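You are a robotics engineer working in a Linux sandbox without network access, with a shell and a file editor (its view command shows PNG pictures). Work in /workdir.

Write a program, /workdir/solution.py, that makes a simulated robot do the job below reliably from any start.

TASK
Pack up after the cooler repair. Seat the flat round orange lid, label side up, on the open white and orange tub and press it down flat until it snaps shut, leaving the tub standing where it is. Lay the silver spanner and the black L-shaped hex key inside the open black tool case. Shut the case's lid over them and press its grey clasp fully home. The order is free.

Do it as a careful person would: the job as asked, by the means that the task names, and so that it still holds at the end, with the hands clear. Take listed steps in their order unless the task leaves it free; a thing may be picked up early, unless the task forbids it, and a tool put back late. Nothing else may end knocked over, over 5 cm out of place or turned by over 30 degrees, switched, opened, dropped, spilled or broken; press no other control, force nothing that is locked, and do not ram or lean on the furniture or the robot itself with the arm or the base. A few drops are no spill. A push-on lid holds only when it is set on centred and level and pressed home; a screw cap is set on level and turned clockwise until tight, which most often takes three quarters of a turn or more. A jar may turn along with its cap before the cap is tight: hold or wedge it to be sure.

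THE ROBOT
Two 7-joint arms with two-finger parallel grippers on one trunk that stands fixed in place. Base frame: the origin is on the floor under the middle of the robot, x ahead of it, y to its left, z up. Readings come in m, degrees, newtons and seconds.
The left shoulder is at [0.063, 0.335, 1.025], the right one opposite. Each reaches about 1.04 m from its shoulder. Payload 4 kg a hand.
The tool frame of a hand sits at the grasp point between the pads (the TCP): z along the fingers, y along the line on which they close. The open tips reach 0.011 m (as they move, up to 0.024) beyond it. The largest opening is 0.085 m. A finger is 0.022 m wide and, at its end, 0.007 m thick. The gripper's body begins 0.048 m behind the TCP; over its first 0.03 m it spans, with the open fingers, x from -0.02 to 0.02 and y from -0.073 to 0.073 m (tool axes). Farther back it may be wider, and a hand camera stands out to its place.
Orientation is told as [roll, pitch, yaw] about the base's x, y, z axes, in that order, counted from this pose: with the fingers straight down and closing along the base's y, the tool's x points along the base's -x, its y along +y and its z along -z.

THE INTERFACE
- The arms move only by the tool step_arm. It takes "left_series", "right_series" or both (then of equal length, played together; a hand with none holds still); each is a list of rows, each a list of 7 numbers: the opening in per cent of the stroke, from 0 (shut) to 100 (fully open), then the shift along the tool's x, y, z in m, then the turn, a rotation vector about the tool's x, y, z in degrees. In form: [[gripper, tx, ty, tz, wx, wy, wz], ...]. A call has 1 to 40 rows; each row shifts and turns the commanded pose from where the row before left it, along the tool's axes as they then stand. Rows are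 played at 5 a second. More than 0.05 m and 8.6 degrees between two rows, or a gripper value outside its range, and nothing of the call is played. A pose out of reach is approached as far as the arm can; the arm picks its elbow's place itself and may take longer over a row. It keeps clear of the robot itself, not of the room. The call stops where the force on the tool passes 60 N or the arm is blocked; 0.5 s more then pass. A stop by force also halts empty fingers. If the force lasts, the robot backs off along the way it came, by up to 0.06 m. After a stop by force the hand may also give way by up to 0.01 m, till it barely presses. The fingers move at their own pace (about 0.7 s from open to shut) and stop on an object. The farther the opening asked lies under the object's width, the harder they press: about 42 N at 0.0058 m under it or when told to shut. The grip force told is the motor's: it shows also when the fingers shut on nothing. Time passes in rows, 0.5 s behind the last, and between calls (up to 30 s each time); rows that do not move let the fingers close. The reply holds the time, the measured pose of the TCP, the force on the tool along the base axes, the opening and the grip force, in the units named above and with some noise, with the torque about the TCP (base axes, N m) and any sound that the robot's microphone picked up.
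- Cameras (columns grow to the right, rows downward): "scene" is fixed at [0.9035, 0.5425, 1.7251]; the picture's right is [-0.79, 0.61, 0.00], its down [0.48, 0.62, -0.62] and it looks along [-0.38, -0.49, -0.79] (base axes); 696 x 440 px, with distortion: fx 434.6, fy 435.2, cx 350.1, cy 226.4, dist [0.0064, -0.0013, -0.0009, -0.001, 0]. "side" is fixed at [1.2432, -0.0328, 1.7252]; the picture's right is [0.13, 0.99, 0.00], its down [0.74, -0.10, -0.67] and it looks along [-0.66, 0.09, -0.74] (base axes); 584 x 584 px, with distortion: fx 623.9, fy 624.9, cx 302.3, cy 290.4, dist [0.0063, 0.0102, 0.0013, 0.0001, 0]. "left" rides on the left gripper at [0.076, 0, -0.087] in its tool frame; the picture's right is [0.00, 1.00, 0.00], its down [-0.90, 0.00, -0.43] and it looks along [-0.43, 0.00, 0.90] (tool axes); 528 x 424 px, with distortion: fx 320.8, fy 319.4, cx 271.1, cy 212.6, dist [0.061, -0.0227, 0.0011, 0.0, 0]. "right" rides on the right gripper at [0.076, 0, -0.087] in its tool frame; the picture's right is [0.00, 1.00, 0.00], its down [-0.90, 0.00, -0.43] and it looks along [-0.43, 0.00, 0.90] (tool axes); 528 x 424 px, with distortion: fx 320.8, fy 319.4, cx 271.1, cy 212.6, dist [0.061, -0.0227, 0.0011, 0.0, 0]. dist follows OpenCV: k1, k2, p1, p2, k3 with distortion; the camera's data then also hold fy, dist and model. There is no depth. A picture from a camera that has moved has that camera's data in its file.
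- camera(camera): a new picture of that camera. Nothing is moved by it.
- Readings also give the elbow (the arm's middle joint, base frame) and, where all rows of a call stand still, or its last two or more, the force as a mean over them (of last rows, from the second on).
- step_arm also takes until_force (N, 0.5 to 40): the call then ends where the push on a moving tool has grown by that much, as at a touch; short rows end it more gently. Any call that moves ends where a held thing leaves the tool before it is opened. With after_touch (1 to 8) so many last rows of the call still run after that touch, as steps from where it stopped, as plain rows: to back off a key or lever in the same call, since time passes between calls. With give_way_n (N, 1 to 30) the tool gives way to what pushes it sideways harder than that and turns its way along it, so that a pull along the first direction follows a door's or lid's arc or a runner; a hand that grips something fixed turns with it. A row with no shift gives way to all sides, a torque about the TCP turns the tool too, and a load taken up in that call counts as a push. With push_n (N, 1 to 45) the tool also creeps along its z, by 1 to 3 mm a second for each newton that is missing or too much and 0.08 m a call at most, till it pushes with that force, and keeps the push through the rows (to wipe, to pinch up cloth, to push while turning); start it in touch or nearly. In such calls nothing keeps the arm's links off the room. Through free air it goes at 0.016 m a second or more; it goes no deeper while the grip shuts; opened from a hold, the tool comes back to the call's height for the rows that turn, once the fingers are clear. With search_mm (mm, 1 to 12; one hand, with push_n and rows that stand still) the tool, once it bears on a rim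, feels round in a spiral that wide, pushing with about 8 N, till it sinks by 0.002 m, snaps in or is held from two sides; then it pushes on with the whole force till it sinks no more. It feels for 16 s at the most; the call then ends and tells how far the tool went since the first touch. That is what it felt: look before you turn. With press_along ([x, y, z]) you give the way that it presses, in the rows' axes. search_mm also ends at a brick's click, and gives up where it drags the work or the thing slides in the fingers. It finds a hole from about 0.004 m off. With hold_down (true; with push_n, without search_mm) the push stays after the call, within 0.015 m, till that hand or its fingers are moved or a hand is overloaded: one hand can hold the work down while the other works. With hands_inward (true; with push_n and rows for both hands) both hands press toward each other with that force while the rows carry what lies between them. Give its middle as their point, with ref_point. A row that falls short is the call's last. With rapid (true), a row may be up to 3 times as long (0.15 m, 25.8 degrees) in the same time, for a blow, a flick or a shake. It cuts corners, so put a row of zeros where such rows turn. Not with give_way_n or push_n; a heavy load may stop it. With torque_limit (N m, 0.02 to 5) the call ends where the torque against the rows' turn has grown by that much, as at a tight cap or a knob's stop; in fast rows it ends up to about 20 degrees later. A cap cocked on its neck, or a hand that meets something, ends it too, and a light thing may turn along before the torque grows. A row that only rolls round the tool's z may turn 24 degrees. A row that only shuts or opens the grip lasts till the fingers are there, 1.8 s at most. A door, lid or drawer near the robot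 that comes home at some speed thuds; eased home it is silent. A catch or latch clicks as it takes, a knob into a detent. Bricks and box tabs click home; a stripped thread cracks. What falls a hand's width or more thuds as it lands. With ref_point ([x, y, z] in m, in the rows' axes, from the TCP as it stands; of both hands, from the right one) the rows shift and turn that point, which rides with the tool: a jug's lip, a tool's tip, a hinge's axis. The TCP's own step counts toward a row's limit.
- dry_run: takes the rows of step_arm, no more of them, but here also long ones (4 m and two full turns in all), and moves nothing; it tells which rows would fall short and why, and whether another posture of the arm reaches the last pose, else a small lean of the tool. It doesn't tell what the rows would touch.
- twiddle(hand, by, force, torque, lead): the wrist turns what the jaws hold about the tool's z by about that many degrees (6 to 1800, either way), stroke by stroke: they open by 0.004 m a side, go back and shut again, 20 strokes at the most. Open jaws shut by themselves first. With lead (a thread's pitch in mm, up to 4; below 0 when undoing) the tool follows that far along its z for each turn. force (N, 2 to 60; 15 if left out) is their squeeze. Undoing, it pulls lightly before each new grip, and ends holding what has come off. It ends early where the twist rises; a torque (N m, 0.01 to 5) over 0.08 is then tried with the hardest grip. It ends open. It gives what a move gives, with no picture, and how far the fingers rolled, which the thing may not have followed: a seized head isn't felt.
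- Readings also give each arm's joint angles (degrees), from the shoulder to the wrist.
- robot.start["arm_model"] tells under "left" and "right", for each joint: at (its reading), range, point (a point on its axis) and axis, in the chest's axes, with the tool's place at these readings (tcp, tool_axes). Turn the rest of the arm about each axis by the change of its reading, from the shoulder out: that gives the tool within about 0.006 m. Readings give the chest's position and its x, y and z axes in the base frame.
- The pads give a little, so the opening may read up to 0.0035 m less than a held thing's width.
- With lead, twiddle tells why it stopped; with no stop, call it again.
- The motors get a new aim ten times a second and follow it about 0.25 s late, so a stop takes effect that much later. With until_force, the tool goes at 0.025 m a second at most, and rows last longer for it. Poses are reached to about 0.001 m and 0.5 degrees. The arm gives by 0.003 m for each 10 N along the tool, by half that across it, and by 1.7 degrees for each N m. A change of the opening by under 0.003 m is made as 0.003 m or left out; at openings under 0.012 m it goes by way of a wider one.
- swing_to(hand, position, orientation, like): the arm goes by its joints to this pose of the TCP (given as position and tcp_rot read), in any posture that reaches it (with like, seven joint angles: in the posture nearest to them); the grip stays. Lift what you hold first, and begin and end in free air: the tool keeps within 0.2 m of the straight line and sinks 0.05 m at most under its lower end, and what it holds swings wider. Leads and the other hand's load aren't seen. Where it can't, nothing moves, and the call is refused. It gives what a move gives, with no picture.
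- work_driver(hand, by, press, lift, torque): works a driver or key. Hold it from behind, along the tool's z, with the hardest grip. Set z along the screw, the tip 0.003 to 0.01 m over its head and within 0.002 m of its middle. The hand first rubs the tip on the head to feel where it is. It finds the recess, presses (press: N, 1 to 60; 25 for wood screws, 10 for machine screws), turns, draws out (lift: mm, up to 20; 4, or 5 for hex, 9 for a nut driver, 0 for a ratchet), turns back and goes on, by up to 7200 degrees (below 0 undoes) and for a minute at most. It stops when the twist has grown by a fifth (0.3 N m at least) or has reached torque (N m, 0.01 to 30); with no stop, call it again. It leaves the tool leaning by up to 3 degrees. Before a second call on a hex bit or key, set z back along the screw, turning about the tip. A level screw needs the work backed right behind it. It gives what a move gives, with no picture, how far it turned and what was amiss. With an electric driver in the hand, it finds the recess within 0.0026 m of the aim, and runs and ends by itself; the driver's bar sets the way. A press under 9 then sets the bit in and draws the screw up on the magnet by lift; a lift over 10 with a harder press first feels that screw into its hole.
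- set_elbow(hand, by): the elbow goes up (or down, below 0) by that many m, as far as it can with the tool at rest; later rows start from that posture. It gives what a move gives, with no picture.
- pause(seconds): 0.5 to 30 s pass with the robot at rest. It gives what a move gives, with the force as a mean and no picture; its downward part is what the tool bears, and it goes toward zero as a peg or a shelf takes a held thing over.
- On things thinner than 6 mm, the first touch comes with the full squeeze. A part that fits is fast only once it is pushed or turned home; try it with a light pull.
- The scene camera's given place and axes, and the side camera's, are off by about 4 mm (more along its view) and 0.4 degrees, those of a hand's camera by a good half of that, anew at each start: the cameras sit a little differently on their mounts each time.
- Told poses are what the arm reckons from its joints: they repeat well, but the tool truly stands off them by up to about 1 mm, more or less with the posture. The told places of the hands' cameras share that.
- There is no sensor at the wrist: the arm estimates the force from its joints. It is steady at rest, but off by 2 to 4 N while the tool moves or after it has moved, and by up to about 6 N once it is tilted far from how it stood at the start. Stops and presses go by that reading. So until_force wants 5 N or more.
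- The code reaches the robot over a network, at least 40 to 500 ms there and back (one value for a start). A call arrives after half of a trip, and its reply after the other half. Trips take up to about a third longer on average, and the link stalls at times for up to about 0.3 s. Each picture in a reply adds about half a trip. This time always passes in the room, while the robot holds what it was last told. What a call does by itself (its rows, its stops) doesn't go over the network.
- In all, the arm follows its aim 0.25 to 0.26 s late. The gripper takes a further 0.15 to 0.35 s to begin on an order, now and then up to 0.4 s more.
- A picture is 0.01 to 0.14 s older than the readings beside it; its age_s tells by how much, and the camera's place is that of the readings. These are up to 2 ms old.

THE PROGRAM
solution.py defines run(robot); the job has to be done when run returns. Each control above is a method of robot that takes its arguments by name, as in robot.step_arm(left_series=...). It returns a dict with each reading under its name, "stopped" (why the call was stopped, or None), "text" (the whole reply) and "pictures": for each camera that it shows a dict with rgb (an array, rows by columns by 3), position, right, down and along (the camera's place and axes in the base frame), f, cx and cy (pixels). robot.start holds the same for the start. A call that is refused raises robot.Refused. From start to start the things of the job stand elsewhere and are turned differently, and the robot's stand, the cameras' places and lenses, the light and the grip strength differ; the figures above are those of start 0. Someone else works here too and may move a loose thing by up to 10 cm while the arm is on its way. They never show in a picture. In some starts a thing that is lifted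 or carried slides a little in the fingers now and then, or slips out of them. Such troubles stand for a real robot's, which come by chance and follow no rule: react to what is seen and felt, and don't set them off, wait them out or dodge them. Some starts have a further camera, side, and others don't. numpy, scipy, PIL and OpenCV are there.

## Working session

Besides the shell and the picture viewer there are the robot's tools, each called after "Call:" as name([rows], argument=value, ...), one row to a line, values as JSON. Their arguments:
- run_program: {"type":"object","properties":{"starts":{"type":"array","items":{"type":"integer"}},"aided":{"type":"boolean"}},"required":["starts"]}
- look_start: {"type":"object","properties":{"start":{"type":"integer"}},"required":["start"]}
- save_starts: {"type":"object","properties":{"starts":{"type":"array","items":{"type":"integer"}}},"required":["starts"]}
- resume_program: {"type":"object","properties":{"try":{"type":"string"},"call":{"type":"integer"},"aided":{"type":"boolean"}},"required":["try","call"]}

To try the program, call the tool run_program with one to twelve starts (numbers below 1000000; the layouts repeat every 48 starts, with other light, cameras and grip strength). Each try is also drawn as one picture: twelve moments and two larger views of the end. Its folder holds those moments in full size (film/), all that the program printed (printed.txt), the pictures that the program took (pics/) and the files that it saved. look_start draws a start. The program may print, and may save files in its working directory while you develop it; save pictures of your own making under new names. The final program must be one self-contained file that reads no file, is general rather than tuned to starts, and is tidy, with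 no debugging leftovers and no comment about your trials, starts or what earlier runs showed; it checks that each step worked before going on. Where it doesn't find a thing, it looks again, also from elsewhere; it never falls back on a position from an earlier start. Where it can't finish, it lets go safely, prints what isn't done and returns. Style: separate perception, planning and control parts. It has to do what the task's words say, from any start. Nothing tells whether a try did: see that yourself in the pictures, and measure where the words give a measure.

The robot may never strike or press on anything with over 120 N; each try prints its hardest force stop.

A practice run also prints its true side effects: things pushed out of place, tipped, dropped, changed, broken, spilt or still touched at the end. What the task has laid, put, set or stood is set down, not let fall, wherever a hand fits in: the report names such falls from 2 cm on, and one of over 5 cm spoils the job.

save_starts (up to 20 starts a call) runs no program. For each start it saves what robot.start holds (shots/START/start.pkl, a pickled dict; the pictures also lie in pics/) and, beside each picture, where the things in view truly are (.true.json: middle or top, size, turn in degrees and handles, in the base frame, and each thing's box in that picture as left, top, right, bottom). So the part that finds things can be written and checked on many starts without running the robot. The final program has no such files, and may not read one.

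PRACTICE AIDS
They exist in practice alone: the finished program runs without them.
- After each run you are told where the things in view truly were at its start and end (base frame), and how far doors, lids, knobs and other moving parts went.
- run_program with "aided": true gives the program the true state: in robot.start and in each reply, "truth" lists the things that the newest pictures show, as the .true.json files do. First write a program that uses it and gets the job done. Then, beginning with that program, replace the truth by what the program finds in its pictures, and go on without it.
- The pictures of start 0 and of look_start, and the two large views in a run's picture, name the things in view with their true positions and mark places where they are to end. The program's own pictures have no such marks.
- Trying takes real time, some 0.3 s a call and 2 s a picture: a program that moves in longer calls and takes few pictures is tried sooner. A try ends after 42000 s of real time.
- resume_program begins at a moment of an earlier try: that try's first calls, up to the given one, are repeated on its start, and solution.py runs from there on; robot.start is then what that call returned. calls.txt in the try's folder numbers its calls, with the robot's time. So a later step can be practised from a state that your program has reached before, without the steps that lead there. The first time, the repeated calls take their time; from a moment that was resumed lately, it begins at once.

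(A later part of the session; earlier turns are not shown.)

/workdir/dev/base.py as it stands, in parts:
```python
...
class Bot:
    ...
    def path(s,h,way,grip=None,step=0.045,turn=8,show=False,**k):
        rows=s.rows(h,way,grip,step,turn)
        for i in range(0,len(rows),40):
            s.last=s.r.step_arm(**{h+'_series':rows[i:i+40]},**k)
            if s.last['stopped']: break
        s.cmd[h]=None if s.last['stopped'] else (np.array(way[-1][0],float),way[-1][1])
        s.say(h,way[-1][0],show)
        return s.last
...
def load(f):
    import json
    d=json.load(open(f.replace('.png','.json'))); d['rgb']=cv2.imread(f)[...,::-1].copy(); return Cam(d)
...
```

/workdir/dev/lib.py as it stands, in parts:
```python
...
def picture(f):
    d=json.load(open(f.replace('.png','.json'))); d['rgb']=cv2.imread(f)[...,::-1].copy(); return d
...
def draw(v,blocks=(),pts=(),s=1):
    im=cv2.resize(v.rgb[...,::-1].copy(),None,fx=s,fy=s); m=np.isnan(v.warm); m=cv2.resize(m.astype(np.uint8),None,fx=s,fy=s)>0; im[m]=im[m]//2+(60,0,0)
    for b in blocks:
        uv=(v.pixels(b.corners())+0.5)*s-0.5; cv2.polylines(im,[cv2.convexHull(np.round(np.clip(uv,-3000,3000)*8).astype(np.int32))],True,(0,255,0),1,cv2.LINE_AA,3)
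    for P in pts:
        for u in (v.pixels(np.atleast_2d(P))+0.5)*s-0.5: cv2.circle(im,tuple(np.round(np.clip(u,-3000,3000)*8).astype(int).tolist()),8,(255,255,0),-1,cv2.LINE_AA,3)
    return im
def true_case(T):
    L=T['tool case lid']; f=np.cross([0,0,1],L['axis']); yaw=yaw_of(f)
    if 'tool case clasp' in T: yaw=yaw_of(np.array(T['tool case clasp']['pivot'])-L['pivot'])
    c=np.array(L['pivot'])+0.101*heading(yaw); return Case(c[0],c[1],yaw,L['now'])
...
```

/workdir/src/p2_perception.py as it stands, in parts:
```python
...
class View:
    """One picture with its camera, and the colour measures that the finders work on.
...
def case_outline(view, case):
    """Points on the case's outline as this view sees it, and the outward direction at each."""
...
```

```bash
cd /workdir && cut -c1-200 runs/021_start1/trace.txt | sed -n 150,330p | grep -v -E "find_tub|find_lid \[0.567"
```

```text
102 VIEW 24 left glance<carry_out 
103 VIEW 25 right glance<carry_out 
      find_case [0.8295 0.0773] -109.8 0 0.6s
      plan_holding left 0.45 {'back': 0.01} 0.2s
      plan_clasping right 2.20 {'lean': -24, 'side': 1} 0.3s
      plan_case_shift [-0. -0.  0.] 0.3s
      plan_holding left 0.45 {'back': 0.01} 0.2s
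      plan_clasping right 2.20 {'lean': -24, 'side': 1} 0.3s
104 288 move<travel<go r [0.7682, -0.0955, 1.0028] F [-0.2, -1.0, -2.3] w 0.0849   
      plan_holding left 0.45 {'back': 0.01} 0.2s
105 294 move<travel<go l [0.7762, 0.1042, 1.0263] F [-1.0, -2.3, 1.1] w 0.0853   
106 297 grip<come_down_on<hold_case l [0.7758, 0.1053, 1.0259] F [-2.2, -2.0, 1.8] w 0.0   
107 300 move<come_down_on<hold_case l [0.8278, 0.0885, 0.9591] F [-2.1, 0.0, 2.8] w 0.0   
108 301 move<come_down_on<hold_case l [0.829, 0.0878, 0.9563] F [-0.6, -2.3, 2.1] w 0.0   
109 304 feel<come_down_on<hold_case l [0.8292, 0.0879, 0.9395] F [-2.3, -0.6, 3.3] w 0.0 stopped in row 9 (left hand): the force on the tool changed by as much  
110 307 press<hold_case<close_clasp l [0.8326, 0.0869, 0.9393] F [-2.3, -2.8, 3.8] w 0.0 stopped in row 10 (left hand): the arm was blocked; the commanded pose   | spanner [[0.806 0.074 0.887] -157.0 
111 VIEW 26 right check_case<close_clasp<carry_out 
      find_case [0.8345 0.0585] -110.7 0 0.2s
112 310 ease_off<withdraw<carry_out l [0.8136, 0.0928, 0.9654] F [-0.9, -1.1, 1.3] w 0.0   
113 312 move<withdraw<carry_out l [0.7776, 0.1049, 1.0266] F [-0.9, -1.6, -0.3] w 0.0   
114 316 grip<travel<go l [0.7774, 0.1041, 1.0259] F [-2.4, -0.8, 1.2] w 0.0853   
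115 321 move<travel<go l [0.4415, 0.3607, 1.3507] F [-1.9, -1.6, 0.8] w 0.0853   
116 327 move<travel<go r [0.4415, -0.3815, 1.3496] F [-0.3, 1.0, -0.9] w 0.0849   
117 328 move<travel<go r [0.4409, -0.38, 1.3497] F [-1.5, 1.9, -0.2] w 0.0849   
118 VIEW 27 left glance<carry_out 
119 VIEW 28 right glance<carry_out 
      find_case [0.8342 0.0758] -109.9 0 0.7s
      plan_clasping None 0.0s
      plan_holding left 0.51 {'back': 0.01} 0.2s
      plan_clasping right 0.45 {'lean': -24, 'side': -1} 0.4s
      plan_case_shift [-0.0397 -0.0047  0.    ] 0.4s
120 338 move<travel<go r [0.7664, 0.038, 1.0207] F [-0.4, 1.4, -1.2] w 0.0849   
121 340 move<travel<go r [0.7652, 0.0392, 1.0166] F [0.0, 1.2, -1.6] w 0.0849   
122 VIEW 29 right check_case<drag_case<close_clasp 
      find_case [0.8397 0.0748] -110.8 0 0.2s
123 343 grip<drag_case<close_clasp r [0.7648, 0.0404, 1.0167] F [0.4, 1.0, 0.6] w 0.0601   
124 345 move<drag_case<close_clasp r [0.8309, 0.0743, 0.9502] F [-0.4, 1.3, 1.4] w 0.0601   
125 348 drag_case<close_clasp<carry_out r [0.8303, 0.0747, 0.9349] F [-1.7, 0.9, 5.9] w 0.0605   
126 350 drag_case<close_clasp<carry_out r [0.793, 0.0696, 0.935] F [3.1, 1.9, 3.8] w 0.0601    | spanner [[0.777 0.071 0.887] -156.0 1] | hex key [[0.826 0.016 0.886] 157.0 0] |  case lid [[0.805 0.06
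127 352 move<drag_case<close_clasp r [0.726, 0.0357, 1.0178] F [-0.6, 2.0, -1.6] w 0.0601   
128 356 grip<travel<go r [0.726, 0.0356, 1.0177] F [-0.6, 2.0, -1.7] w 0.0849   
129 360 move<travel<go r [0.4419, -0.381, 1.3497] F [0.2, 2.6, -0.9] w 0.0849   
130 361 move<travel<go r [0.4403, -0.3794, 1.349] F [-1.2, 3.0, -0.2] w 0.0849   
131 VIEW 30 left glance<carry_out 
132 VIEW 31 right glance<carry_out 
      find_case [0.8045 0.072 ] -110.0 0 0.5s
      plan_holding left 0.51 {'back': 0.01} 0.2s
      plan_clasping right 0.45 {'lean': -24, 'side': -1} 0.3s
      plan_case_shift [-0. -0.  0.] 0.3s
      plan_holding left 0.51 {'back': 0.01} 0.2s
      plan_clasping right 0.45 {'lean': -24, 'side': -1} 0.3s
133 371 move<travel<go r [0.7427, -0.1021, 1.0021] F [-0.4, 0.9, -0.3] w 0.0849   
      plan_holding left 0.50 {'back': 0.01} 0.2s
134 377 move<travel<go l [0.7691, 0.1257, 1.026] F [-0.1, -2.3, 0.8] w 0.0853   
135 379 grip<come_down_on<hold_case l [0.7691, 0.1257, 1.026] F [-0.1, -2.3, 0.8] w 0.0   
136 381 move<come_down_on<hold_case l [0.8051, 0.0851, 0.9582] F [-0.7, -2.9, 0.5] w 0.0   
137 384 feel<come_down_on<hold_case l [0.8048, 0.0847, 0.9395] F [-2.0, -1.7, 3.4] w 0.0 stopped in row 9 (left hand): the force on the tool changed by as much  
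138 388 press<hold_case<close_clasp l [0.8083, 0.0845, 0.9395] F [-1.9, -1.2, 2.7] w 0.0 stopped in row 10 (left hand): the arm was blocked; the commanded pose   | spanner [[0.78 0.069 0.887] -156.0 1
139 VIEW 32 right check_case<close_clasp<carry_out 
      find_case [0.807  0.0525] -116.7 0 0.1s
140 392 ease_off<withdraw<carry_out l [0.795, 0.0986, 0.9656] F [-0.6, -2.7, 1.3] w 0.0   
141 394 move<withdraw<carry_out l [0.7691, 0.1252, 1.0244] F [-0.9, -1.4, 0.2] w 0.0   
142 397 grip<travel<go l [0.7691, 0.1248, 1.0247] F [-1.0, -1.5, 0.5] w 0.0853   
143 402 move<travel<go l [0.4409, 0.3599, 1.3505] F [-1.4, -1.7, 0.8] w 0.0853   
144 408 move<travel<go r [0.4409, -0.3799, 1.3495] F [-0.1, 1.3, 0.1] w 0.0849   
145 VIEW 33 left glance<carry_out 
146 VIEW 34 right glance<carry_out 
      find_case [0.8075 0.0705] -109.4 0 0.6s
      plan_holding left 0.52 {'back': 0.01} 0.2s
      plan_clasping right 1.19 {'lean': -24, 'side': 1} 0.4s
      plan_case_shift [-0. -0.  0.] 0.4s
      plan_holding left 0.52 {'back': 0.01} 0.2s
      plan_clasping right 1.19 {'lean': -24, 'side': 1} 0.4s
147 418 move<travel<go r [0.7482, -0.1038, 1.002] F [0.2, 2.4, 0.1] w 0.0849   
148 419 move<travel<go r [0.7463, -0.1038, 1.0017] F [-0.2, 0.0, -1.1] w 0.0849   
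      plan_holding left 0.52 {'back': 0.01} 0.2s
149 424 move<travel<go l [0.7545, 0.0684, 1.0245] F [-1.1, -0.9, 0.6] w 0.0853   
150 428 grip<come_down_on<hold_case l [0.7545, 0.0685, 1.0262] F [-1.1, -0.4, -0.2] w 0.0   
151 430 move<come_down_on<hold_case l [0.8075, 0.0794, 0.9574] F [-0.7, -1.5, 1.1] w 0.0   
152 433 feel<come_down_on<hold_case l [0.8078, 0.0789, 0.9396] F [-0.5, -1.9, 2.7] w 0.0 stopped in row 9 (left hand): the force on the tool changed by as much  
153 436 press<hold_case<close_clasp l [0.8103, 0.0786, 0.9393] F [-2.6, -0.9, 3.0] w 0.0 stopped in row 10 (left hand): the arm was blocked; the commanded pose   | spanner [[0.784 0.069 0.887] -156.0 
154 VIEW 35 right check_case<close_clasp<carry_out 
      find_case [0.8133 0.0528] -110.8 0 0.2s
155 439 ease_off<withdraw<carry_out l [0.7909, 0.075, 0.9663] F [-1.7, -1.7, 0.3] w 0.0   
156 441 move<withdraw<carry_out l [0.7536, 0.0682, 1.0251] F [-2.0, -1.5, 0.1] w 0.0   
157 444 grip<travel<go l [0.7537, 0.0681, 1.0251] F [-2.0, -1.5, 0.1] w 0.0853   
158 449 move<travel<go l [0.4399, 0.3596, 1.3506] F [-1.4, -1.0, 1.1] w 0.0853   
159 454 move<travel<go r [0.436, -0.3806, 1.3484] F [-0.7, 2.4, -1.8] w 0.0849   
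160 455 move<travel<go r [0.4412, -0.3801, 1.3503] F [-0.2, 3.0, -0.2] w 0.0849   
161 VIEW 36 left glance<carry_out 
162 VIEW 37 right glance<carry_out 
      find_case [0.8105 0.07  ] -109.7 0 0.5s
      plan_holding left 0.69 {'back': 0.01} 0.2s
      plan_clasping right 1.25 {'lean': -24, 'side': -1} 0.3s
      plan_case_shift [-0. -0.  0.] 0.3s
      plan_holding left 0.69 {'back': 0.01} 0.2s
      plan_clasping right 1.25 {'lean': -24, 'side': -1} 0.3s
163 464 move<travel<go r [0.7512, -0.1015, 1.0053] F [1.6, 0.3, 0.0] w 0.0849   
164 465 move<travel<go r [0.7473, -0.1035, 1.0005] F [0.4, -0.4, -2.3] w 0.0849   
      plan_holding left 0.69 {'back': 0.01} 0.2s
165 471 move<travel<go l [0.7377, 0.1038, 1.011] F [-1.5, -2.4, 0.1] w 0.0853   
166 473 grip<come_down_on<hold_case l [0.7375, 0.1043, 1.0109] F [-1.5, -2.5, 0.4] w 0.0   
167 475 move<come_down_on<hold_case l [0.8052, 0.0822, 0.9563] F [-1.5, -1.3, 1.8] w 0.0   
168 478 feel<come_down_on<hold_case l [0.8047, 0.0823, 0.9382] F [-1.4, -0.9, 3.2] w 0.0 stopped in row 9 (left hand): the force on the tool changed by as much   | case body [[0.794 0.064 0.893] -111.
169 482 press<hold_case<close_clasp l [0.8093, 0.0806, 0.9374] F [-3.7, -0.8, 4.1] w 0.0 stopped in row 10 (left hand): the arm was blocked; the commanded pose   | spanner [[0.788 0.067 0.887] -157.0 
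170 VIEW 38 right check_case<close_clasp<carry_out 
      find_case [0.8145 0.0445] -118.8 0 0.1s
171 485 ease_off<withdraw<carry_out l [0.7845, 0.0889, 0.9592] F [-2.0, -1.7, 0.7] w 0.0   
172 486 move<withdraw<carry_out l [0.7383, 0.1056, 1.0113] F [-1.8, -1.5, 0.3] w 0.0   
173 490 grip<travel<go l [0.7387, 0.1056, 1.0108] F [-1.7, -1.9, 0.6] w 0.0849   
174 494 move<travel<go l [0.4408, 0.3608, 1.3503] F [-1.1, -1.6, 1.9] w 0.0849   
175 500 move<travel<go r [0.4398, -0.381, 1.3468] F [-0.7, 2.1, 0.3] w 0.0849   
176 501 move<travel<go r [0.4393, -0.38, 1.3501] F [0.0, 2.7, -0.7] w 0.0849   
177 VIEW 39 left glance<carry_out 
178 VIEW 40 right glance<carry_out 
      find_case [0.8165 0.0673] -109.5 0 0.5s
179 510 move<travel<go l [0.7272, 0.0513, 1.0068] F [-1.3, -2.3, 0.6] w 0.0849   
180 VIEW 41 left check_case<drag_case<put_case_back 
      find_case [0.8108 0.0623] -110.2 0 0.2s
181 514 grip<drag_case<put_case_back l [0.7274, 0.0502, 1.007] F [-1.4, -1.0, 1.9] w 0.0601   
182 516 move<drag_case<put_case_back l [0.8095, 0.0659, 0.9514] F [-3.1, -2.6, 0.9] w 0.0601   
183 519 drag_case<put_case_back<carry_out l [0.8102, 0.0661, 0.934] F [-2.7, -0.1, 6.6] w 0.0605   
184 523 drag_case<put_case_back<carry_out l [0.927, 0.0779, 0.9337] F [-5.7, -1.7, 6.3] w 0.0605    | spanner [[0.82 0.071 0.887] -158.0 1] | tool case [-112.0] | hex key [[0.867 0.015 0.886] 156.0 0]
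185 526 move<drag_case<put_case_back l [0.8458, 0.0654, 1.0057] F [-1.1, 0.2, 1.9] w 0.0601   
186 529 grip<travel<go l [0.8458, 0.0653, 1.006] F [-1.0, 0.1, 1.8] w 0.0849   
187 534 move<travel<go l [0.4404, 0.3609, 1.3497] F [-1.7, -2.2, 0.9] w 0.0849   
188 VIEW 42 left glance<carry_out 
189 VIEW 43 right glance<carry_out 
      find_case [0.8476 0.0717] -111.2 0 0.7s
      plan_lid_grip left 0.78 {} 1.0s
      plan_lid_slide [0.5049 0.2742 0.8895] 1.0s
190 542 move<travel<go l [0.5681, 0.2742, 1.0345] F [-0.3, -0.5, 2.3] w 0.0853   
191 VIEW 44 left slide_lid<seal_tub<carry_out 
      find_lid [0.5687 0.2723 0.8895] 0.1s
      find_bench_edge [0.48   0.5993] 0.2  0.0s
192 545 grip<come_down_on<slide_lid l [0.5677, 0.2743, 1.0338] F [0.4, -2.7, 0.6] w 0.0   
193 547 move<come_down_on<slide_lid l [0.5694, 0.2727, 0.9296] F [-0.9, -3.0, 1.6] w 0.0   
194 550 feel<come_down_on<slide_lid l [0.5697, 0.2721, 0.9131] F [-0.9, -2.7, 2.0] w 0.0 stopped in row 8 (left hand): the force on the tool changed by as much  
195 553 slide_lid<seal_tub<carry_out l [0.5071, 0.2746, 0.9133] F [1.2, -2.1, 6.2] w 0.0    | lid [[0.511 0.272 0.885] -90.0 0]
196 556 move<slide_lid<seal_tub l [0.5057, 0.275, 1.0303] F [-1.2, -2.5, -0.2] w 0.0    | lid [[0.51 0.272 0.885] -90.0 0]
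197 558 grip<slide_lid<seal_tub l [0.5057, 0.275, 1.0304] F [-1.3, -2.5, -0.2] w 0.0853   
198 VIEW 45 left slide_lid<seal_tub<carry_out 
      find_lid [0.509  0.2744 0.8895] 0.1s
      find_bench_edge [0.4783 0.5993] 0.2  0.0s
199 563 move<travel<go l [0.4387, 0.3603, 1.3507] F [-1.0, -2.8, 1.5] w 0.0853   
      plan_lid_grip left 0.78 {} 1.0s
200 567 swing<travel<go l [0.3786, 0.2426, 0.9723] F [0.3, -2.1, -0.5] w 0.0853   
201 571 swing<travel<go l [0.3248, 0.1521, 0.8862] F [-2.4, 0.4, -1.1] w 0.0853   
202 573 swing<travel<go l [0.4066, 0.211, 0.8861] F [-2.6, -0.9, -1.6] w 0.0853   
203 575 grip<take_lid<lay_lid l [0.4063, 0.2106, 0.886] F [-2.6, -0.9, -1.6] w 0.0384   
204 580 feel<take_lid<lay_lid l [0.4467, 0.2385, 0.8865] F [-4.2, -0.7, -0.4] w 0.0384   
205 581 grip<take_lid<lay_lid l [0.4467, 0.2384, 0.8865] F [-4.1, -0.6, -0.3] w 0.0093    | lid [[0.51 0.272 0.885] -90.0 1]
206 586 move<take_lid<lay_lid l [0.4965, 0.2387, 0.9807] F [-3.0, -1.6, -0.7] w 0.0093    | lid [[0.56 0.272 0.98] -90.0 1]
207 589 move<travel<go l [0.5198, 0.2914, 1.0443] F [-2.7, -1.1, -2.4] w 0.0093    | lid [[0.575 0.337 1.043] -78.0 1]
208 592 move<travel<go l [0.4968, 0.2383, 0.9806] F [-1.1, -0.6, -1.1] w 0.0093    | lid [[0.561 0.272 0.979] -90.0 1]
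209 596 move<lay_lid<seal_tub l [0.4466, 0.2385, 0.8866] F [-2.4, -1.2, 3.1] w 0.0093    | lid [[0.51 0.272 0.886] -90.0 1]
210 598 grip<withdraw<carry_out l [0.4467, 0.2387, 0.886] F [-1.0, 0.3, 0.5] w 0.0245    | lid [[0.51 0.272 0.885] -90.0 0]
211 600 ease_off<withdraw<carry_out l [0.4179, 0.2185, 0.8859] F [-0.6, -1.0, -0.8] w 0.0245   
212 601 move<withdraw<carry_out l [0.4061, 0.2091, 0.8854] F [-1.7, -1.0, 0.8] w 0.0245   
213 604 grip<travel<go l [0.4063, 0.2094, 0.8858] F [-1.6, -1.0, 0.7] w 0.0849   
214 606 swing<travel<go l [0.3237, 0.1508, 0.8851] F [-1.2, 1.1, 0.4] w 0.0849   
215 609 swing<travel<go l [0.3854, 0.2351, 0.9774] F [-1.4, -1.6, -1.8] w 0.0849   
216 612 swing<travel<go l [0.44, 0.3602, 1.3504] F [-0.9, -1.1, 0.9] w 0.0849   
217 VIEW 46 left glance<carry_out 
218 VIEW 47 right glance<carry_out 
      find_case [0.8479 0.0717] -111.2 0 0.5s
```

```bash
cd /workdir && cat runs/021_start0/printed.txt; grep -n "close_clasp" runs/021_start0/trace.txt | head -3; awk '/plan_clasping/{f=1} f' runs/021_start0/trace.txt | cut -c1-260 | head -75 | grep -v -E "find_tub|find_lid"
```

```text
in case: spanner [-0.    -0.004  0.   ]
in case: hex key [0.001 0.003 0.   ]
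clasp force 45
setback: the clasp did not click
clasp force 45
setback: the clasp did not click
setback: the clasp is not in the fingers
setback: the clasp is not in the fingers
setback: no way to reach the clasp
setback: no way to reach the clasp
setback: no way to reach the clasp
setback: no way to watch the lid
setback: no way to watch the lid
setback: no way to watch the lid
setback: no way to watch the lid
setback: no way to slide the lid
setback: no way to slide the lid
setback: no way to slide the lid
setback: no way to slide the lid
not done: the case is not shut and clasped; the lid is not snapped onto the tub
72:49 VIEW 13 left check_case<shut_case<close_clasp 
74:50 107 grip<shut_case<close_clasp l [0.4165, 0.1606, 1.1339] F [0.6, -0.4, -0.9] w 0.0465   
75:51 109 move<shut_case<close_clasp l [0.4547, 0.1767, 1.0991] F [0.7, -1.4, -1.6] w 0.0465   
      plan_clasping left 0.99 {'lean': 18, 'side': 1} 4.7s
      plan_case_shift [-0. -0.  0.] 4.7s
      plan_holding right 2.59 {'back': 0.01} 1.2s
      plan_holding None 0.6s
      plan_holding right 1.52 {'back': 0.04} 0.6s
      plan_holding None 1.5s
      plan_holding right 1.60 {'back': 0.06} 0.6s
      plan_clasping left 0.99 {'lean': 18, 'side': 1} 4.7s
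61 152 move<travel<go l [0.6736, 0.012, 1.0059] F [0.2, -0.3, 0.1] w 0.0851   
      plan_holding right 1.52 {'back': 0.04} 0.6s
62 155 swing<travel<go r [0.4385, -0.3802, 1.2699] F [0.3, -1.1, 0.9] w 0.0851   
63 159 swing<travel<go r [0.5201, -0.2294, 1.1371] F [-0.8, -1.6, 1.6] w 0.0851   
64 162 swing<travel<go r [0.4616, 0.1138, 1.0558] F [0.2, -2.0, 0.2] w 0.0851   
65 164 swing<travel<go r [0.5413, 0.1271, 0.9966] F [0.5, -1.9, -1.5] w 0.0851   
66 166 grip<come_down_on<hold_case r [0.5412, 0.1271, 0.9965] F [0.3, -1.7, -1.4] w 0.0   
67 168 move<come_down_on<hold_case r [0.6217, 0.1414, 0.9545] F [0.3, 0.7, -0.9] w 0.0   
68 170 feel<come_down_on<hold_case r [0.6216, 0.1413, 0.9365] F [0.7, -0.7, 1.4] w 0.0 stopped in row 9 (right hand): the force on the tool changed by as muc   | ware bowl [[0.98 0.41 0.903] -90.0 0]
69 173 press<hold_case<close_clasp r [0.6236, 0.1434, 0.9359] F [-0.4, -0.4, 1.3] w 0.0 stopped in row 10 (right hand): the arm was blocked; the commanded pos   | spanner [[0.654 0.079 0.887] 24.0 1] | hex key [[0.614 0.128 0.886] 24.0 0] |  case lid [[0.649 0
70 VIEW 16 left check_case<close_clasp<carry_out 
      find_case [0.651  0.1053] -73.4 0 0.2s
71 175 grip<raise_flap<close_clasp l [0.6727, 0.0123, 1.0053] F [-0.2, 0.1, -1.0] w 0.0437   
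72 177 move<raise_flap<close_clasp l [0.6876, -0.0174, 0.9452] F [-1.5, 0.4, 0.5] w 0.0437   
73 180 feel<raise_flap<close_clasp l [0.6873, -0.0171, 0.9095] F [0.0, -1.2, 0.1] w 0.0437   
74 182 grip<raise_flap<close_clasp l [0.6874, -0.0175, 0.91] F [-0.1, -0.8, 0.3] w 0.028    | spanner [[0.655 0.079 0.887] 24.0 1] | hex key [[0.615 0.127 0.886] 24.0 0] |  case lid [[0.65 0.105 0.91] -0.0] | ase clasp [[0.684 -0.007 0.889] 75.0] | case body [
75 185 raise_flap<close_clasp<carry_out l [0.6845, -0.0125, 0.9275] F [2.8, -5.2, -5.7] w 0.028    | spanner [[0.652 0.083 0.897] 24.0 5] | hex key [[0.613 0.132 0.892] 24.0 4] |  case lid [[0.647 0.111 0.918] -0.0] | ase clasp [[0.681 -0.002 0.906] 74.5] | ca
76 187 grip<raise_flap<close_clasp l [0.685, -0.0087, 0.9292] F [1.0, 0.6, -0.7] w 0.043    | spanner [[0.653 0.085 0.887] 23.0 1] | hex key [[0.614 0.132 0.886] 24.0 0] |  case lid [[0.649 0.11 0.91] -0.0] | ase clasp [[0.683 -0.003 0.89] 71.5] | case body [[
77 188 move<press_clasp<close_clasp l [0.6937, -0.0405, 0.9309] F [-0.2, 0.8, -1.2] w 0.043   
78 190 grip<press_clasp<close_clasp l [0.6939, -0.0404, 0.9307] F [-0.1, 0.5, -1.0] w 0.0   
79 192 press_clasp<close_clasp<carry_out l [0.6895, -0.0245, 0.9315] F [-0.5, -0.9, 0.0] w 0.0   
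80 194 press<press_clasp<close_clasp l [0.6842, -0.0072, 0.9238] F [0.0, 0.8, -0.4] w 0.0    | ase clasp [[0.683 -0.003 0.889] 73.8]
81 195 press<press_clasp<close_clasp l [0.6785, 0.0099, 0.9206] F [1.7, -4.9, 4.2] w 0.0    | spanner [[0.649 0.097 0.887] 23.0 1] | hex key [[0.611 0.144 0.886] 24.0 0] |  case lid [[0.645 0.122 0.91] -0.0] | ase clasp [[0.679 0.009 0.889] 75.0] | case body [
82 197 press<press_clasp<close_clasp l [0.6739, 0.0263, 0.9206] F [0.2, -5.9, 12.6] w 0.0    | spanner [[0.646 0.112 0.887] 23.0 1] | hex key [[0.607 0.159 0.886] 24.0 0] |  case lid [[0.641 0.138 0.91] -0.0] | ase clasp [[0.674 0.026 0.889] 75.0] | case body 
83 199 press<press_clasp<close_clasp l [0.6691, 0.0455, 0.9207] F [1.5, -7.1, 21.9] w 0.0    | spanner [[0.641 0.13 0.887] 23.0 1] | hex key [[0.602 0.177 0.886] 24.0 0] |  case lid [[0.636 0.157 0.91] -0.0] | ase clasp [[0.67 0.045 0.889] 75.0] | case body [[
84 201 press<press_clasp<close_clasp l [0.6643, 0.065, 0.9201] F [2.8, -10.2, 31.4] w 0.0    | spanner [[0.636 0.149 0.887] 24.0 1] | hex key [[0.597 0.195 0.886] 24.0 0] |  case lid [[0.63 0.177 0.91] -0.0] | ase clasp [[0.665 0.065 0.889] 75.0] | case body [
85 203 press<press_clasp<close_clasp l [0.6603, 0.0808, 0.9208] F [-1.1, 1.1, 1.9] w 0.0 stopped in row 6 (left hand): the arm was blocked (hand on the other a   | spanner [[0.631 0.164 0.887] 25.0 1] | tool case [-72.0] | hex key [[0.591 0.209 0.886] 25.0 0] 
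86 205 press<press_clasp<close_clasp l [0.6552, 0.0998, 0.9206] F [8.6, -14.5, 15.2] w 0.0    | spanner [[0.623 0.181 0.887] 27.0 1] | tool case [-71.0] | hex key [[0.581 0.225 0.886] 27.0 0] |  case lid [[0.616 0.209 0.91] -0.0] | ase clasp [[0.655 0.099 0.88
87 207 ease_off<press_clasp<close_clasp l [0.6606, 0.0936, 0.9211] F [0.5, 4.1, 7.3] w 0.0    | spanner [[0.627 0.176 0.887] 27.0 1] | tool case [-70.0] | hex key [[0.585 0.219 0.886] 27.0 0] |  case lid [[0.62 0.204 0.91] -0.0] | ase clasp [[0.659 0.094 0.889
88 209 move<press_clasp<close_clasp l [0.6693, 0.0078, 0.9993] F [-0.5, 0.9, -0.6] w 0.0    | spanner [[0.628 0.174 0.887] 27.0 1] | hex key [[0.586 0.218 0.886] 27.0 0] |  case lid [[0.621 0.202 0.91] -0.0] | ase clasp [[0.66 0.092 0.889] 75.0] | case body [[
89 210 move<press_clasp<close_clasp l [0.6733, 0.0122, 1.0061] F [-0.9, 0.8, -1.7] w 0.0   
90 211 ease_off<withdraw<carry_out r [0.5899, 0.1434, 0.9543] F [1.0, 0.5, -0.1] w 0.0   
91 213 move<withdraw<carry_out r [0.5411, 0.1274, 0.9958] F [0.5, -1.2, -2.5] w 0.0   
92 215 grip<travel<go l [0.6734, 0.0123, 1.0066] F [-0.9, 1.0, -1.6] w 0.0847   
93 218 swing<travel<go l [0.4395, 0.36, 1.4505] F [1.0, 0.1, -1.1] w 0.0847   
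94 220 swing<travel<go l [0.4395, 0.3596, 1.3501] F [-0.3, -0.6, -0.4] w 0.0847   
95 223 grip<travel<go r [0.5414, 0.1274, 0.9963] F [-0.2, -1.1, -1.6] w 0.0851   
96 227 move<travel<go r [0.4399, -0.3795, 1.3497] F [1.0, -0.5, -0.3] w 0.0851   
97 VIEW 17 left glance<carry_out 
98 VIEW 18 right glance<carry_out 
      find_case [0.6213 0.2038] -70.2 0 0.6s
      plan_holding right 2.54 {'back': 0.01} 2.9s
      plan_holding None 1.3s
      plan_holding right 1.03 {'back': 0.01} 0.2s
      plan_holding right 2.25 {'back': 0.04} 0.9s
      plan_clasping left 0.39 {'lean': 10, 'side': 1} 5.7s
      plan_case_shift [-0. -0.  0.] 5.7s
      plan_holding right 2.54 {'back': 0.01} 2.8s
      plan_holding None 1.3s
      plan_holding right 1.03 {'back': 0.01} 0.2s
      plan_holding right 2.25 {'back': 0.04} 0.8s
      plan_clasping left 0.39 {'lean': 10, 'side': 1} 5.5s
99 244 move<travel<go l [0.66, 0.097, 1.0088] F [-0.8, 0.8, -0.5] w 0.0847   
      plan_holding right 1.03 {'back': 0.01} 0.3s
100 250 move<travel<go r [0.5274, 0.1907, 0.9967] F [-0.3, -1.1, -0.4] w 0.0851   
101 251 grip<come_down_on<hold_case r [0.5269, 0.1904, 0.9977] F [0.6, -0.5, 0.3] w 0.0   
102 253 move<come_down_on<hold_case r [0.6058, 0.2104, 0.9547] F [0.1, 0.2, -0.8] w 0.0   
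103 256 feel<come_down_on<hold_case r [0.6056, 0.2108, 0.9363] F [2.2, -0.1, -0.2] w 0.0 stopped in row 9 (right hand): the force on the tool changed by as muc  
104 259 press<hold_case<close_clasp r [0.6078, 0.2135, 0.9359] F [-0.3, -1.9, 0.5] w 0.0 stopped in row 10 (right hand): the arm was blocked; the commanded pos   | spanner [[0.63 0.177 0.887] 27.0 1] | tool case [-71.0] | hex key [[0.589 0.221 0.886] 27.0 0] |
105 VIEW 19 left check_case<close_clasp<carry_out 
      find_case [0.6253 0.2045] -70.6 0 0.2s
106 262 grip<raise_flap<close_clasp l [0.6602, 0.0976, 1.0082] F [-0.7, 0.7, -0.2] w 0.0427   
107 264 move<raise_flap<close_clasp l [0.6694, 0.0805, 0.945] F [-0.7, 0.9, -0.8] w 0.0427   
108 266 feel<raise_flap<close_clasp l [0.6693, 0.081, 0.9093] F [-0.4, 1.6, -1.0] w 0.0427   
109 269 grip<raise_flap<close_clasp l [0.6692, 0.0807, 0.9093] F [-0.5, 0.9, -1.3] w 0.028    | spanner [[0.631 0.177 0.887] 27.0 1] | tool case [-70.0] |  case lid [[0.624 0.205 0.91] -0.0] | ase clasp [[0.664 0.095 0.889] 75.0] | case body [[0.608 0.196 0.89
```

```bash
cd /workdir && grep -h "press<hold_case" runs/0*/trace.txt | cut -c1-150; grep -h -i "blocked" runs/021_start0/calls.txt | head -5 | cut -c1-600; head -c 1500 runs/021_start0/calls.txt; ls runs/021_start0; grep -n "hold_down" dev/*.py
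```

```text
39 82 press<hold_case<close_clasp r [0.4935, 0.0755, 0.9395] F [-10.0, -9.3, 41.4] w 0.0    |  case lid [[0.546 0.05 0.91] -0.0] | ase clasp [[0.654 0
69 173 press<hold_case<close_clasp r [0.6236, 0.1434, 0.9359] F [-0.4, -0.4, 1.3] w 0.0 stopped in row 10 (right hand): the arm was blocked; the comma
104 259 press<hold_case<close_clasp r [0.6078, 0.2135, 0.9359] F [-0.3, -1.9, 0.5] w 0.0 stopped in row 10 (right hand): the arm was blocked; the comm
139 364 press<hold_case<close_clasp r [0.5781, 0.3022, 0.936] F [-0.3, -1.2, 0.6] w 0.0 stopped in row 10 (right hand): the arm was blocked; the comma
163 445 press<hold_case<close_clasp r [0.5644, 0.3531, 0.9342] F [0.3, -3.2, 1.1] w 0.0 stopped in row 10 (right hand): the arm was blocked (hand on s
110 307 press<hold_case<close_clasp l [0.8326, 0.0869, 0.9393] F [-2.3, -2.8, 3.8] w 0.0 stopped in row 10 (left hand): the arm was blocked; the comma
138 388 press<hold_case<close_clasp l [0.8083, 0.0845, 0.9395] F [-1.9, -1.2, 2.7] w 0.0 stopped in row 10 (left hand): the arm was blocked; the comma
153 436 press<hold_case<close_clasp l [0.8103, 0.0786, 0.9393] F [-2.6, -0.9, 3.0] w 0.0 stopped in row 10 (left hand): the arm was blocked; the comma
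169 482 press<hold_case<close_clasp l [0.8093, 0.0806, 0.9374] F [-3.7, -0.8, 4.1] w 0.0 stopped in row 10 (left hand): the arm was blocked; the comma
82 210 press<hold_case<close_clasp r [0.616, 0.0128, 0.9398] F [-9.5, -8.6, 41.5] w 0.0    | spanner [[0.539 0.07 0.887] 45.0 1] | hex key [[0.574 0.0
122 287 press<hold_case<close_clasp r [0.6029, 0.0803, 0.9362] F [-7.4, -10.6, 41.4] w 0.0    | spanner [[0.695 0.091 0.887] -75.0 1] | tool case [0.0
139 326 press<hold_case<close_clasp r [0.5978, 0.0732, 0.9364] F [-9.5, -10.2, 42.2] w 0.0    | spanner [[0.677 0.079 0.887] -72.0 1] | hex key [[0.63
1 6.9 s swing_to
2 7.1 s dry_run
3 7.2 s dry_run
4 12.5 s step_arm
5 12.6 s camera
6 12.9 s camera
7 13.2 s dry_run
8 13.3 s dry_run
9 16.2 s step_arm
10 16.4 s camera
11 16.6 s dry_run
12 16.8 s dry_run
13 19.7 s step_arm
14 23.5 s dry_run
15 23.6 s dry_run
16 26.9 s step_arm
17 27.0 s camera
18 29.0 s step_arm
19 30.7 s step_arm
20 32.7 s step_arm
21 33.8 s step_arm
22 35.8 s step_arm
23 37.5 s step_arm
24 39.1 s step_arm
25 39.3 s dry_run
26 39.5 s dry_run
27 44.3 s step_arm
28 44.5 s camera
29 46.7 s step_arm
30 48.8 s step_arm
31 50.4 s step_arm
32 52.8 s step_arm
33 54.5 s step_arm
34 54.6 s camera
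35 54.9 s dry_run
36 55.0 s dry_run
37 59.1 s step_arm
38 59.2 s camera
39 59.4 s camera
40 61.9 s dry_run
41 62.0 s dry_run
42 64.8 s step_arm
43 65.0 s camera
44 67.3 s step_arm
45 69.1 s step_arm
46 71.2 s step_arm
47 72.2 s step_arm
48 74.5 s step_arm
49 76.1 s step_arm
50 77.7 s step_arm
51 77.9 s dry_run
52 78.1 s dry_run
53 82.9 s step_arm
54 83.0 s camera
55 85.3 s step_arm
56 87.3 s step_arm
57 88.8 s step_arm
58 91.2 s step_arm
59 93.0 s step_arm
60 93.2 s camera
61 93.6 s dry_run
62 93.8 s dry_run
63 98.1 s step_arm
64 98.3 s camera
65 98.5 s camera
66 100.2 s dry_run
67 100.4 s dry_run
68 105.3 s step_arm
69 105.5 s camera
70 107.4 s step_arm
71 108.6 s step_arm
72 111.7 s step_arm
73 120.5 s step_arm
74 124.3 s step_arm
75 126.8 s step_arm
76 128.4 s step_arm
77 130.3 s step_arm
78 137.4 s swing_to
79 137.6 s camera
80 137.8 s camera
81 148.4 s dry_run
82 148.5 scalls.txt
film
film.png
pics
printed.txt
solution.py
trace.txt
views.pkl
dev/e6.py:13:    b.last=robot.step_arm(right_series=[[0]*7]*8,push_n=25,press_along=[float(x) for x in -Q.T@up],hold_down=True); b.say('right'); print(b.last['text'].split('\n')[-3:])
dev/e7.py:13:    b.last=robot.step_arm(right_series=[[0]*7]*10,push_n=42,press_along=[float(x) for x in -Q.T@up],hold_down=True); b.say('right')
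```

```bash
cd /workdir && for s in 8 19; do cat runs/021_start$s/printed.txt; awk '/plan_clasping/{f=1} f' runs/021_start$s/trace.txt | grep -E "hold_case|raise_flap|press_clasp|drag_case|find_case" | sed -E 's/\| (spanner|hex key)[^|]*//g' | cut -c1-240 | head -60; done
```

```text
setback: the spanner is not in the fingers
in case: spanner [ 0.004 -0.001  0.   ]
setback: no way to lay the hex key down
in case: hex key [-0.001  0.002  0.   ]
setback: the case is not where it was
setback: the case is not where it was
clasp force 20
setback: no way to watch the lid
setback: no way to watch the lid
setback: no way to watch the lid
setback: no way to watch the lid
setback: no way to watch the lid
lid off [0.0019 0.0011 0.005 ]
setback: the tub is not seen
setback: the tub is not seen
not done: the lid is not snapped onto the tub
107 VIEW 25 left check_case<drag_case<close_clasp 
      find_case [0.7373 0.0996] -1.5 0 0.2s
108 250 grip<drag_case<close_clasp l [0.7049, 0.1098, 1.0394] F [0.2, -1.4, -0.3] w 0.0601   
109 252 move<drag_case<close_clasp l [0.7411, 0.0977, 0.9518] F [-1.0, -1.3, 0.9] w 0.0601   
110 254 drag_case<close_clasp<carry_out l [0.7409, 0.098, 0.9351] F [-1.6, 0.9, 6.3] w 0.0605   
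111 257 drag_case<close_clasp<carry_out l [0.6654, 0.0834, 0.935] F [4.0, -1.0, 4.0] w 0.0605    |  case lid [[0.661 0.084 0.91] -0.0] | ase clasp [[0.778 0.085 0.889] 75.0] | case body [[0.663 0.066 0.893] 1.0 0]
112 260 move<drag_case<close_clasp l [0.6269, 0.0952, 1.0408] F [0.7, -0.6, -0.8] w 0.0601    |  case lid [[0.66 0.084 0.91] -0.0]
      find_case [0.6601 0.0849] 0.1 0 0.6s
119 280 grip<come_down_on<hold_case r [0.5584, 0.0443, 1.0257] F [0.7, -2.2, -0.6] w 0.0   
120 282 move<come_down_on<hold_case r [0.6018, 0.0781, 0.9577] F [0.3, -1.5, -0.7] w 0.0   
121 284 feel<come_down_on<hold_case r [0.6008, 0.0776, 0.938] F [0.3, -1.6, 0.8] w 0.0 stopped in row 9 (right hand): the force on the tool changed by as muc   |  case lid [[0.661 0.084 0.91] -0.0]
122 287 press<hold_case<close_clasp r [0.6029, 0.0803, 0.9362] F [-7.4, -10.6, 41.4] w 0.0    | tool case [0.0] |  case lid [[0.663 0.087 0.91] -0.0] | ase clasp [[0.781 0.088 0.889] 75.0] | case body [[0.666 0.069 0.893] 0.0 0]
      find_case [0.6756 0.0874] 1.2 0 0.2s
      find_case [0.6429 0.0731] 1.8 0 0.6s
136 319 grip<come_down_on<hold_case r [0.5742, 0.0215, 1.0255] F [1.5, -2.3, -0.2] w 0.0   
137 321 move<come_down_on<hold_case r [0.5956, 0.0714, 0.9578] F [2.1, -2.6, 0.7] w 0.0   
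138 324 feel<come_down_on<hold_case r [0.5958, 0.0714, 0.9381] F [0.2, -2.2, 2.3] w 0.0 stopped in row 9 (right hand): the force on the tool changed by as muc  
139 326 press<hold_case<close_clasp r [0.5978, 0.0732, 0.9364] F [-9.5, -10.2, 42.2] w 0.0    |  case lid [[0.646 0.074 0.91] -0.0] | ase clasp [[0.763 0.079 0.889] 75.0] | case body [[0.649 0.056 0.893] 3.0 0]
      find_case [0.6486 0.0749] 2.7 0 0.1s
141 329 grip<raise_flap<close_clasp l [0.7393, 0.0759, 1.0052] F [0.0, -0.2, -0.6] w 0.0433   
142 330 move<raise_flap<close_clasp l [0.776, 0.0805, 0.9452] F [0.1, -0.2, -0.8] w 0.0433   
143 333 feel<raise_flap<close_clasp l [0.7761, 0.0803, 0.9101] F [0.4, 1.3, -0.5] w 0.0433   
144 335 grip<raise_flap<close_clasp l [0.7767, 0.08, 0.9101] F [2.4, -0.7, -1.2] w 0.0279    | ase clasp [[0.763 0.08 0.889] 75.0] | case body [[0.65 0.057 0.893] 3.0 0]
145 339 raise_flap<close_clasp<carry_out l [0.7697, 0.0799, 0.9292] F [6.6, -1.5, -1.3] w 0.0279    | ase clasp [[0.761 0.08 0.901] 26.1]
146 340 grip<raise_flap<close_clasp l [0.7695, 0.08, 0.9293] F [0.8, -0.2, 0.0] w 0.0437    | ase clasp [[0.761 0.08 0.901] 25.2]
147 342 move<press_clasp<close_clasp l [0.8001, 0.0821, 0.9303] F [-0.4, -0.9, 0.5] w 0.0437   
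148 344 grip<press_clasp<close_clasp l [0.8001, 0.0817, 0.9312] F [0.7, -1.6, -0.6] w 0.0   
149 345 press_clasp<close_clasp<carry_out l [0.7828, 0.0811, 0.9312] F [1.6, 0.4, -1.1] w 0.0   
150 347 press<press_clasp<close_clasp l [0.7716, 0.0802, 0.9269] F [6.2, -1.5, -0.7] w 0.0    | ase clasp [[0.758 0.08 0.904] 7.8]
151 349 press<press_clasp<close_clasp l [0.7707, 0.0803, 0.9275] F [15.2, -2.7, 0.5] w 0.0    |  case lid [[0.646 0.075 0.91] -0.0] | ase clasp [[0.757 0.08 0.904] 6.0]
152 351 press<press_clasp<close_clasp l [0.767, 0.0809, 0.9279] F [19.0, -2.4, 3.4] w 0.0  ['heard: click']  | ase clasp [[0.755 0.08 0.905] -0.0] | case body [[0.649 0.057 0.893] 3.0 0]
153 352 ease_off<press_clasp<close_clasp l [0.7801, 0.0815, 0.9294] F [0.8, -0.6, 0.8] w 0.0    | ase clasp [[0.755 0.08 0.905] 0.0]
154 354 move<press_clasp<close_clasp l [0.7408, 0.0758, 1.0055] F [0.1, -1.6, 0.5] w 0.0   
      find_case [0.6444 0.0746] 2.0 0 0.5s
167 VIEW 35 left check_case<drag_case<put_case_back 
      find_case [0.6486 0.0734] 2.7 0 0.1s
168 380 grip<drag_case<put_case_back l [0.6146, 0.0879, 1.0386] F [1.0, -0.7, -0.1] w 0.0601   
169 381 move<drag_case<put_case_back l [0.6492, 0.0716, 0.9511] F [-0.4, -0.3, -0.6] w 0.0601   
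170 382 move<drag_case<put_case_back l [0.6474, 0.0736, 0.9524] F [0.9, -0.5, -0.8] w 0.0601   
171 384 drag_case<put_case_back<carry_out l [0.6473, 0.0737, 0.9352] F [-1.6, -0.3, 6.1] w 0.0605   
172 387 drag_case<put_case_back<carry_out l [0.7254, 0.086, 0.9349] F [-3.6, -1.2, 4.5] w 0.0605    |  case lid [[0.722 0.085 0.91] -0.0] | ase clasp [[0.831 0.09 0.905] 0.0] | case body [[0.725 0.068 0.893] 3.0 0]
173 389 move<drag_case<put_case_back l [0.6913, 0.1032, 1.0415] F [0.4, -1.4, -2.9] w 0.0601   
      find_case [0.7226 0.0859] 1.9 0 0.5s
      find_case [0.7223 0.0866] 2.2 0 0.6s
      find_case [0.7228 0.0859] 1.9 0 0.6s
      find_case [0.7228 0.0859] 1.8 0 0.5s
      find_case [0.7231 0.0869] 2.1 0 0.5s
      find_case [0.7228 0.0866] 2.2 0 0.5s
      find_case [0.7226 0.0864] 2.1 0 0.5s
      find_case [0.7223 0.0864] 2.3 0 2.0s
      find_case [0.7228 0.0864] 2.0 0 0.5s
in case: spanner [ 0.    -0.002  0.   ]
in case: hex key [ 0.004 -0.001  0.   ]
clasp force 26
lid off [0.0009 0.0009 0.005 ]
setback: the tub is not seen
setback: the lid is not where it was
setback: the tub is not seen
setback: the lid is not where it was
setback: the tub is not seen
setback: the lid is not where it was
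setback: the tub is not seen
not done: the lid is not snapped onto the tub
79 203 grip<come_down_on<hold_case r [0.6144, -0.0223, 1.0352] F [-2.1, -1.2, -1.0] w 0.0   
80 205 move<come_down_on<hold_case r [0.6132, 0.0116, 0.9577] F [0.3, -1.8, 0.2] w 0.0   
81 208 feel<come_down_on<hold_case r [0.6138, 0.0115, 0.9403] F [-0.6, -2.8, 1.6] w 0.0 stopped in row 9 (right hand): the force on the tool changed by as muc  
82 210 press<hold_case<close_clasp r [0.616, 0.0128, 0.9398] F [-9.5, -8.6, 41.5] w 0.0    |  case lid [[0.565 0.05 0.91] -0.0] | ase clasp [[0.472 0.121 0.889] 75.0] | case body [[0.574 0.066 0.893] 143.0 0]
      find_case [0.5643 0.0499] 142.7 0 0.2s
84 213 grip<raise_flap<close_clasp l [0.4587, 0.1267, 1.0078] F [0.3, 1.3, -0.9] w 0.0437    |  case lid [[0.566 0.05 0.91] -0.0]
85 215 move<raise_flap<close_clasp l [0.4571, 0.1316, 0.9429] F [-0.3, 1.0, -1.1] w 0.0437   
86 218 feel<raise_flap<close_clasp l [0.4579, 0.1317, 0.9086] F [-0.2, 2.3, -0.4] w 0.0437    |  case lid [[0.566 0.051 0.91] -0.0] | ase clasp [[0.473 0.121 0.889] 75.0] | case body [[0.575 0.066 0.893] 143.0 0]
87 220 grip<raise_flap<close_clasp l [0.4582, 0.1325, 0.9091] F [2.0, 2.7, 0.0] w 0.0281    | ase clasp [[0.473 0.121 0.889] 74.7] | case body [[0.575 0.067 0.893] 143.0 0]
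88 224 raise_flap<close_clasp<carry_out l [0.4622, 0.1294, 0.9255] F [-2.9, 7.4, -0.7] w 0.0281    | ase clasp [[0.474 0.12 0.9] 31.9]
89 226 grip<raise_flap<close_clasp l [0.4621, 0.129, 0.9258] F [0.8, 2.6, -0.5] w 0.0437    | ase clasp [[0.474 0.12 0.9] 31.0]
90 227 move<press_clasp<close_clasp l [0.4366, 0.1476, 0.9291] F [-0.4, 0.3, -0.2] w 0.0437   
91 229 grip<press_clasp<close_clasp l [0.4365, 0.1474, 0.9293] F [-0.4, 0.2, -0.8] w 0.0    |  case lid [[0.567 0.051 0.91] -0.0] | ase clasp [[0.475 0.12 0.9] 31.0]
92 231 press_clasp<close_clasp<carry_out l [0.4491, 0.1372, 0.929] F [-1.5, 1.7, -0.4] w 0.0   
93 233 press<press_clasp<close_clasp l [0.46, 0.1291, 0.9237] F [-0.3, 0.7, -1.1] w 0.0    | ase clasp [[0.476 0.119 0.902] 19.2]
94 235 press<press_clasp<close_clasp l [0.4652, 0.1258, 0.9201] F [-9.1, 7.0, 5.2] w 0.0    | ase clasp [[0.478 0.118 0.904] 6.5] | case body [[0.576 0.067 0.893] 143.0 0]
95 237 press<press_clasp<close_clasp l [0.4684, 0.1239, 0.9185] F [-13.3, 11.7, 8.2] w 0.0    |  case lid [[0.57 0.05 0.91] -0.0] | ase clasp [[0.481 0.116 0.904] 5.2] | case body [[0.578 0.066 0.893] 143.0 0]
96 239 press<press_clasp<close_clasp l [0.4737, 0.1199, 0.9152] F [-17.3, 13.3, 9.5] w 0.0  ['heard: click']  |  case lid [[0.573 0.047 0.91] -0.0] | ase clasp [[0.486 0.113 0.905] -0.0] | case body [[0.582 0.063 0.893] 143.0 0]
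97 240 ease_off<press_clasp<close_clasp l [0.4628, 0.1272, 0.9225] F [0.2, 0.4, -1.3] w 0.0    | ase clasp [[0.486 0.113 0.905] 0.0]
98 242 move<press_clasp<close_clasp l [0.46, 0.1254, 1.0089] F [0.3, 0.2, -1.7] w 0.0   
      find_case [0.569  0.0462] 143.1 0 0.7s
      find_case [0.5693 0.0457] 142.9 0 0.7s
      find_case [0.5693 0.0452] 143.0 0 2.3s
      find_case [0.569  0.0462] 143.2 0 0.6s
      find_case [0.57   0.0452] 142.8 0 2.6s
      find_case [0.5695 0.0462] 143.1 0 0.6s
      find_case [0.5695 0.0452] 143.1 0 2.7s
      find_case [0.569  0.0459] 143.3 0 0.6s
      find_case [0.569  0.0459] 143.3 0 0.7s
```

```bash
cd /workdir && cat > dev/t_case.py <<'EOF'
exec(open('/workdir/dev/lib.py').read())
def run_views(d):
    V=pickle.load(open(f'{d}/views.pkl','rb')); F=[f for f in sorted(glob.glob(f'{d}/pics/*.png')) if not os.path.basename(f).startswith('000_')]
    return list(zip(V,F))
def mk(rec,f):
    p=picture(f); v=View(p,rec['balls']); v.rgb=p['rgb']; return v
if __name__=='__main__':
    d=sys.argv[1]; R=run_views(d); ims=[]
    for i in map(int,sys.argv[2:]):
        rec,f=R[i]; v=mk(rec,f); c=true_case(rec['truth']); 
        ims.append(draw(v,pts=[case_outline(v,c)[0]]))
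    while len(ims)%3: ims.append(ims[0]*0)
    cv2.imwrite('tmp/m1.png',np.vstack([np.hstack(ims[i:i+3]) for i in range(0,len(ims),3)]))
EOF
python3 dev/t_case.py runs/021_start1 20 26 32 35 38 28
```

```text
(no output)
```

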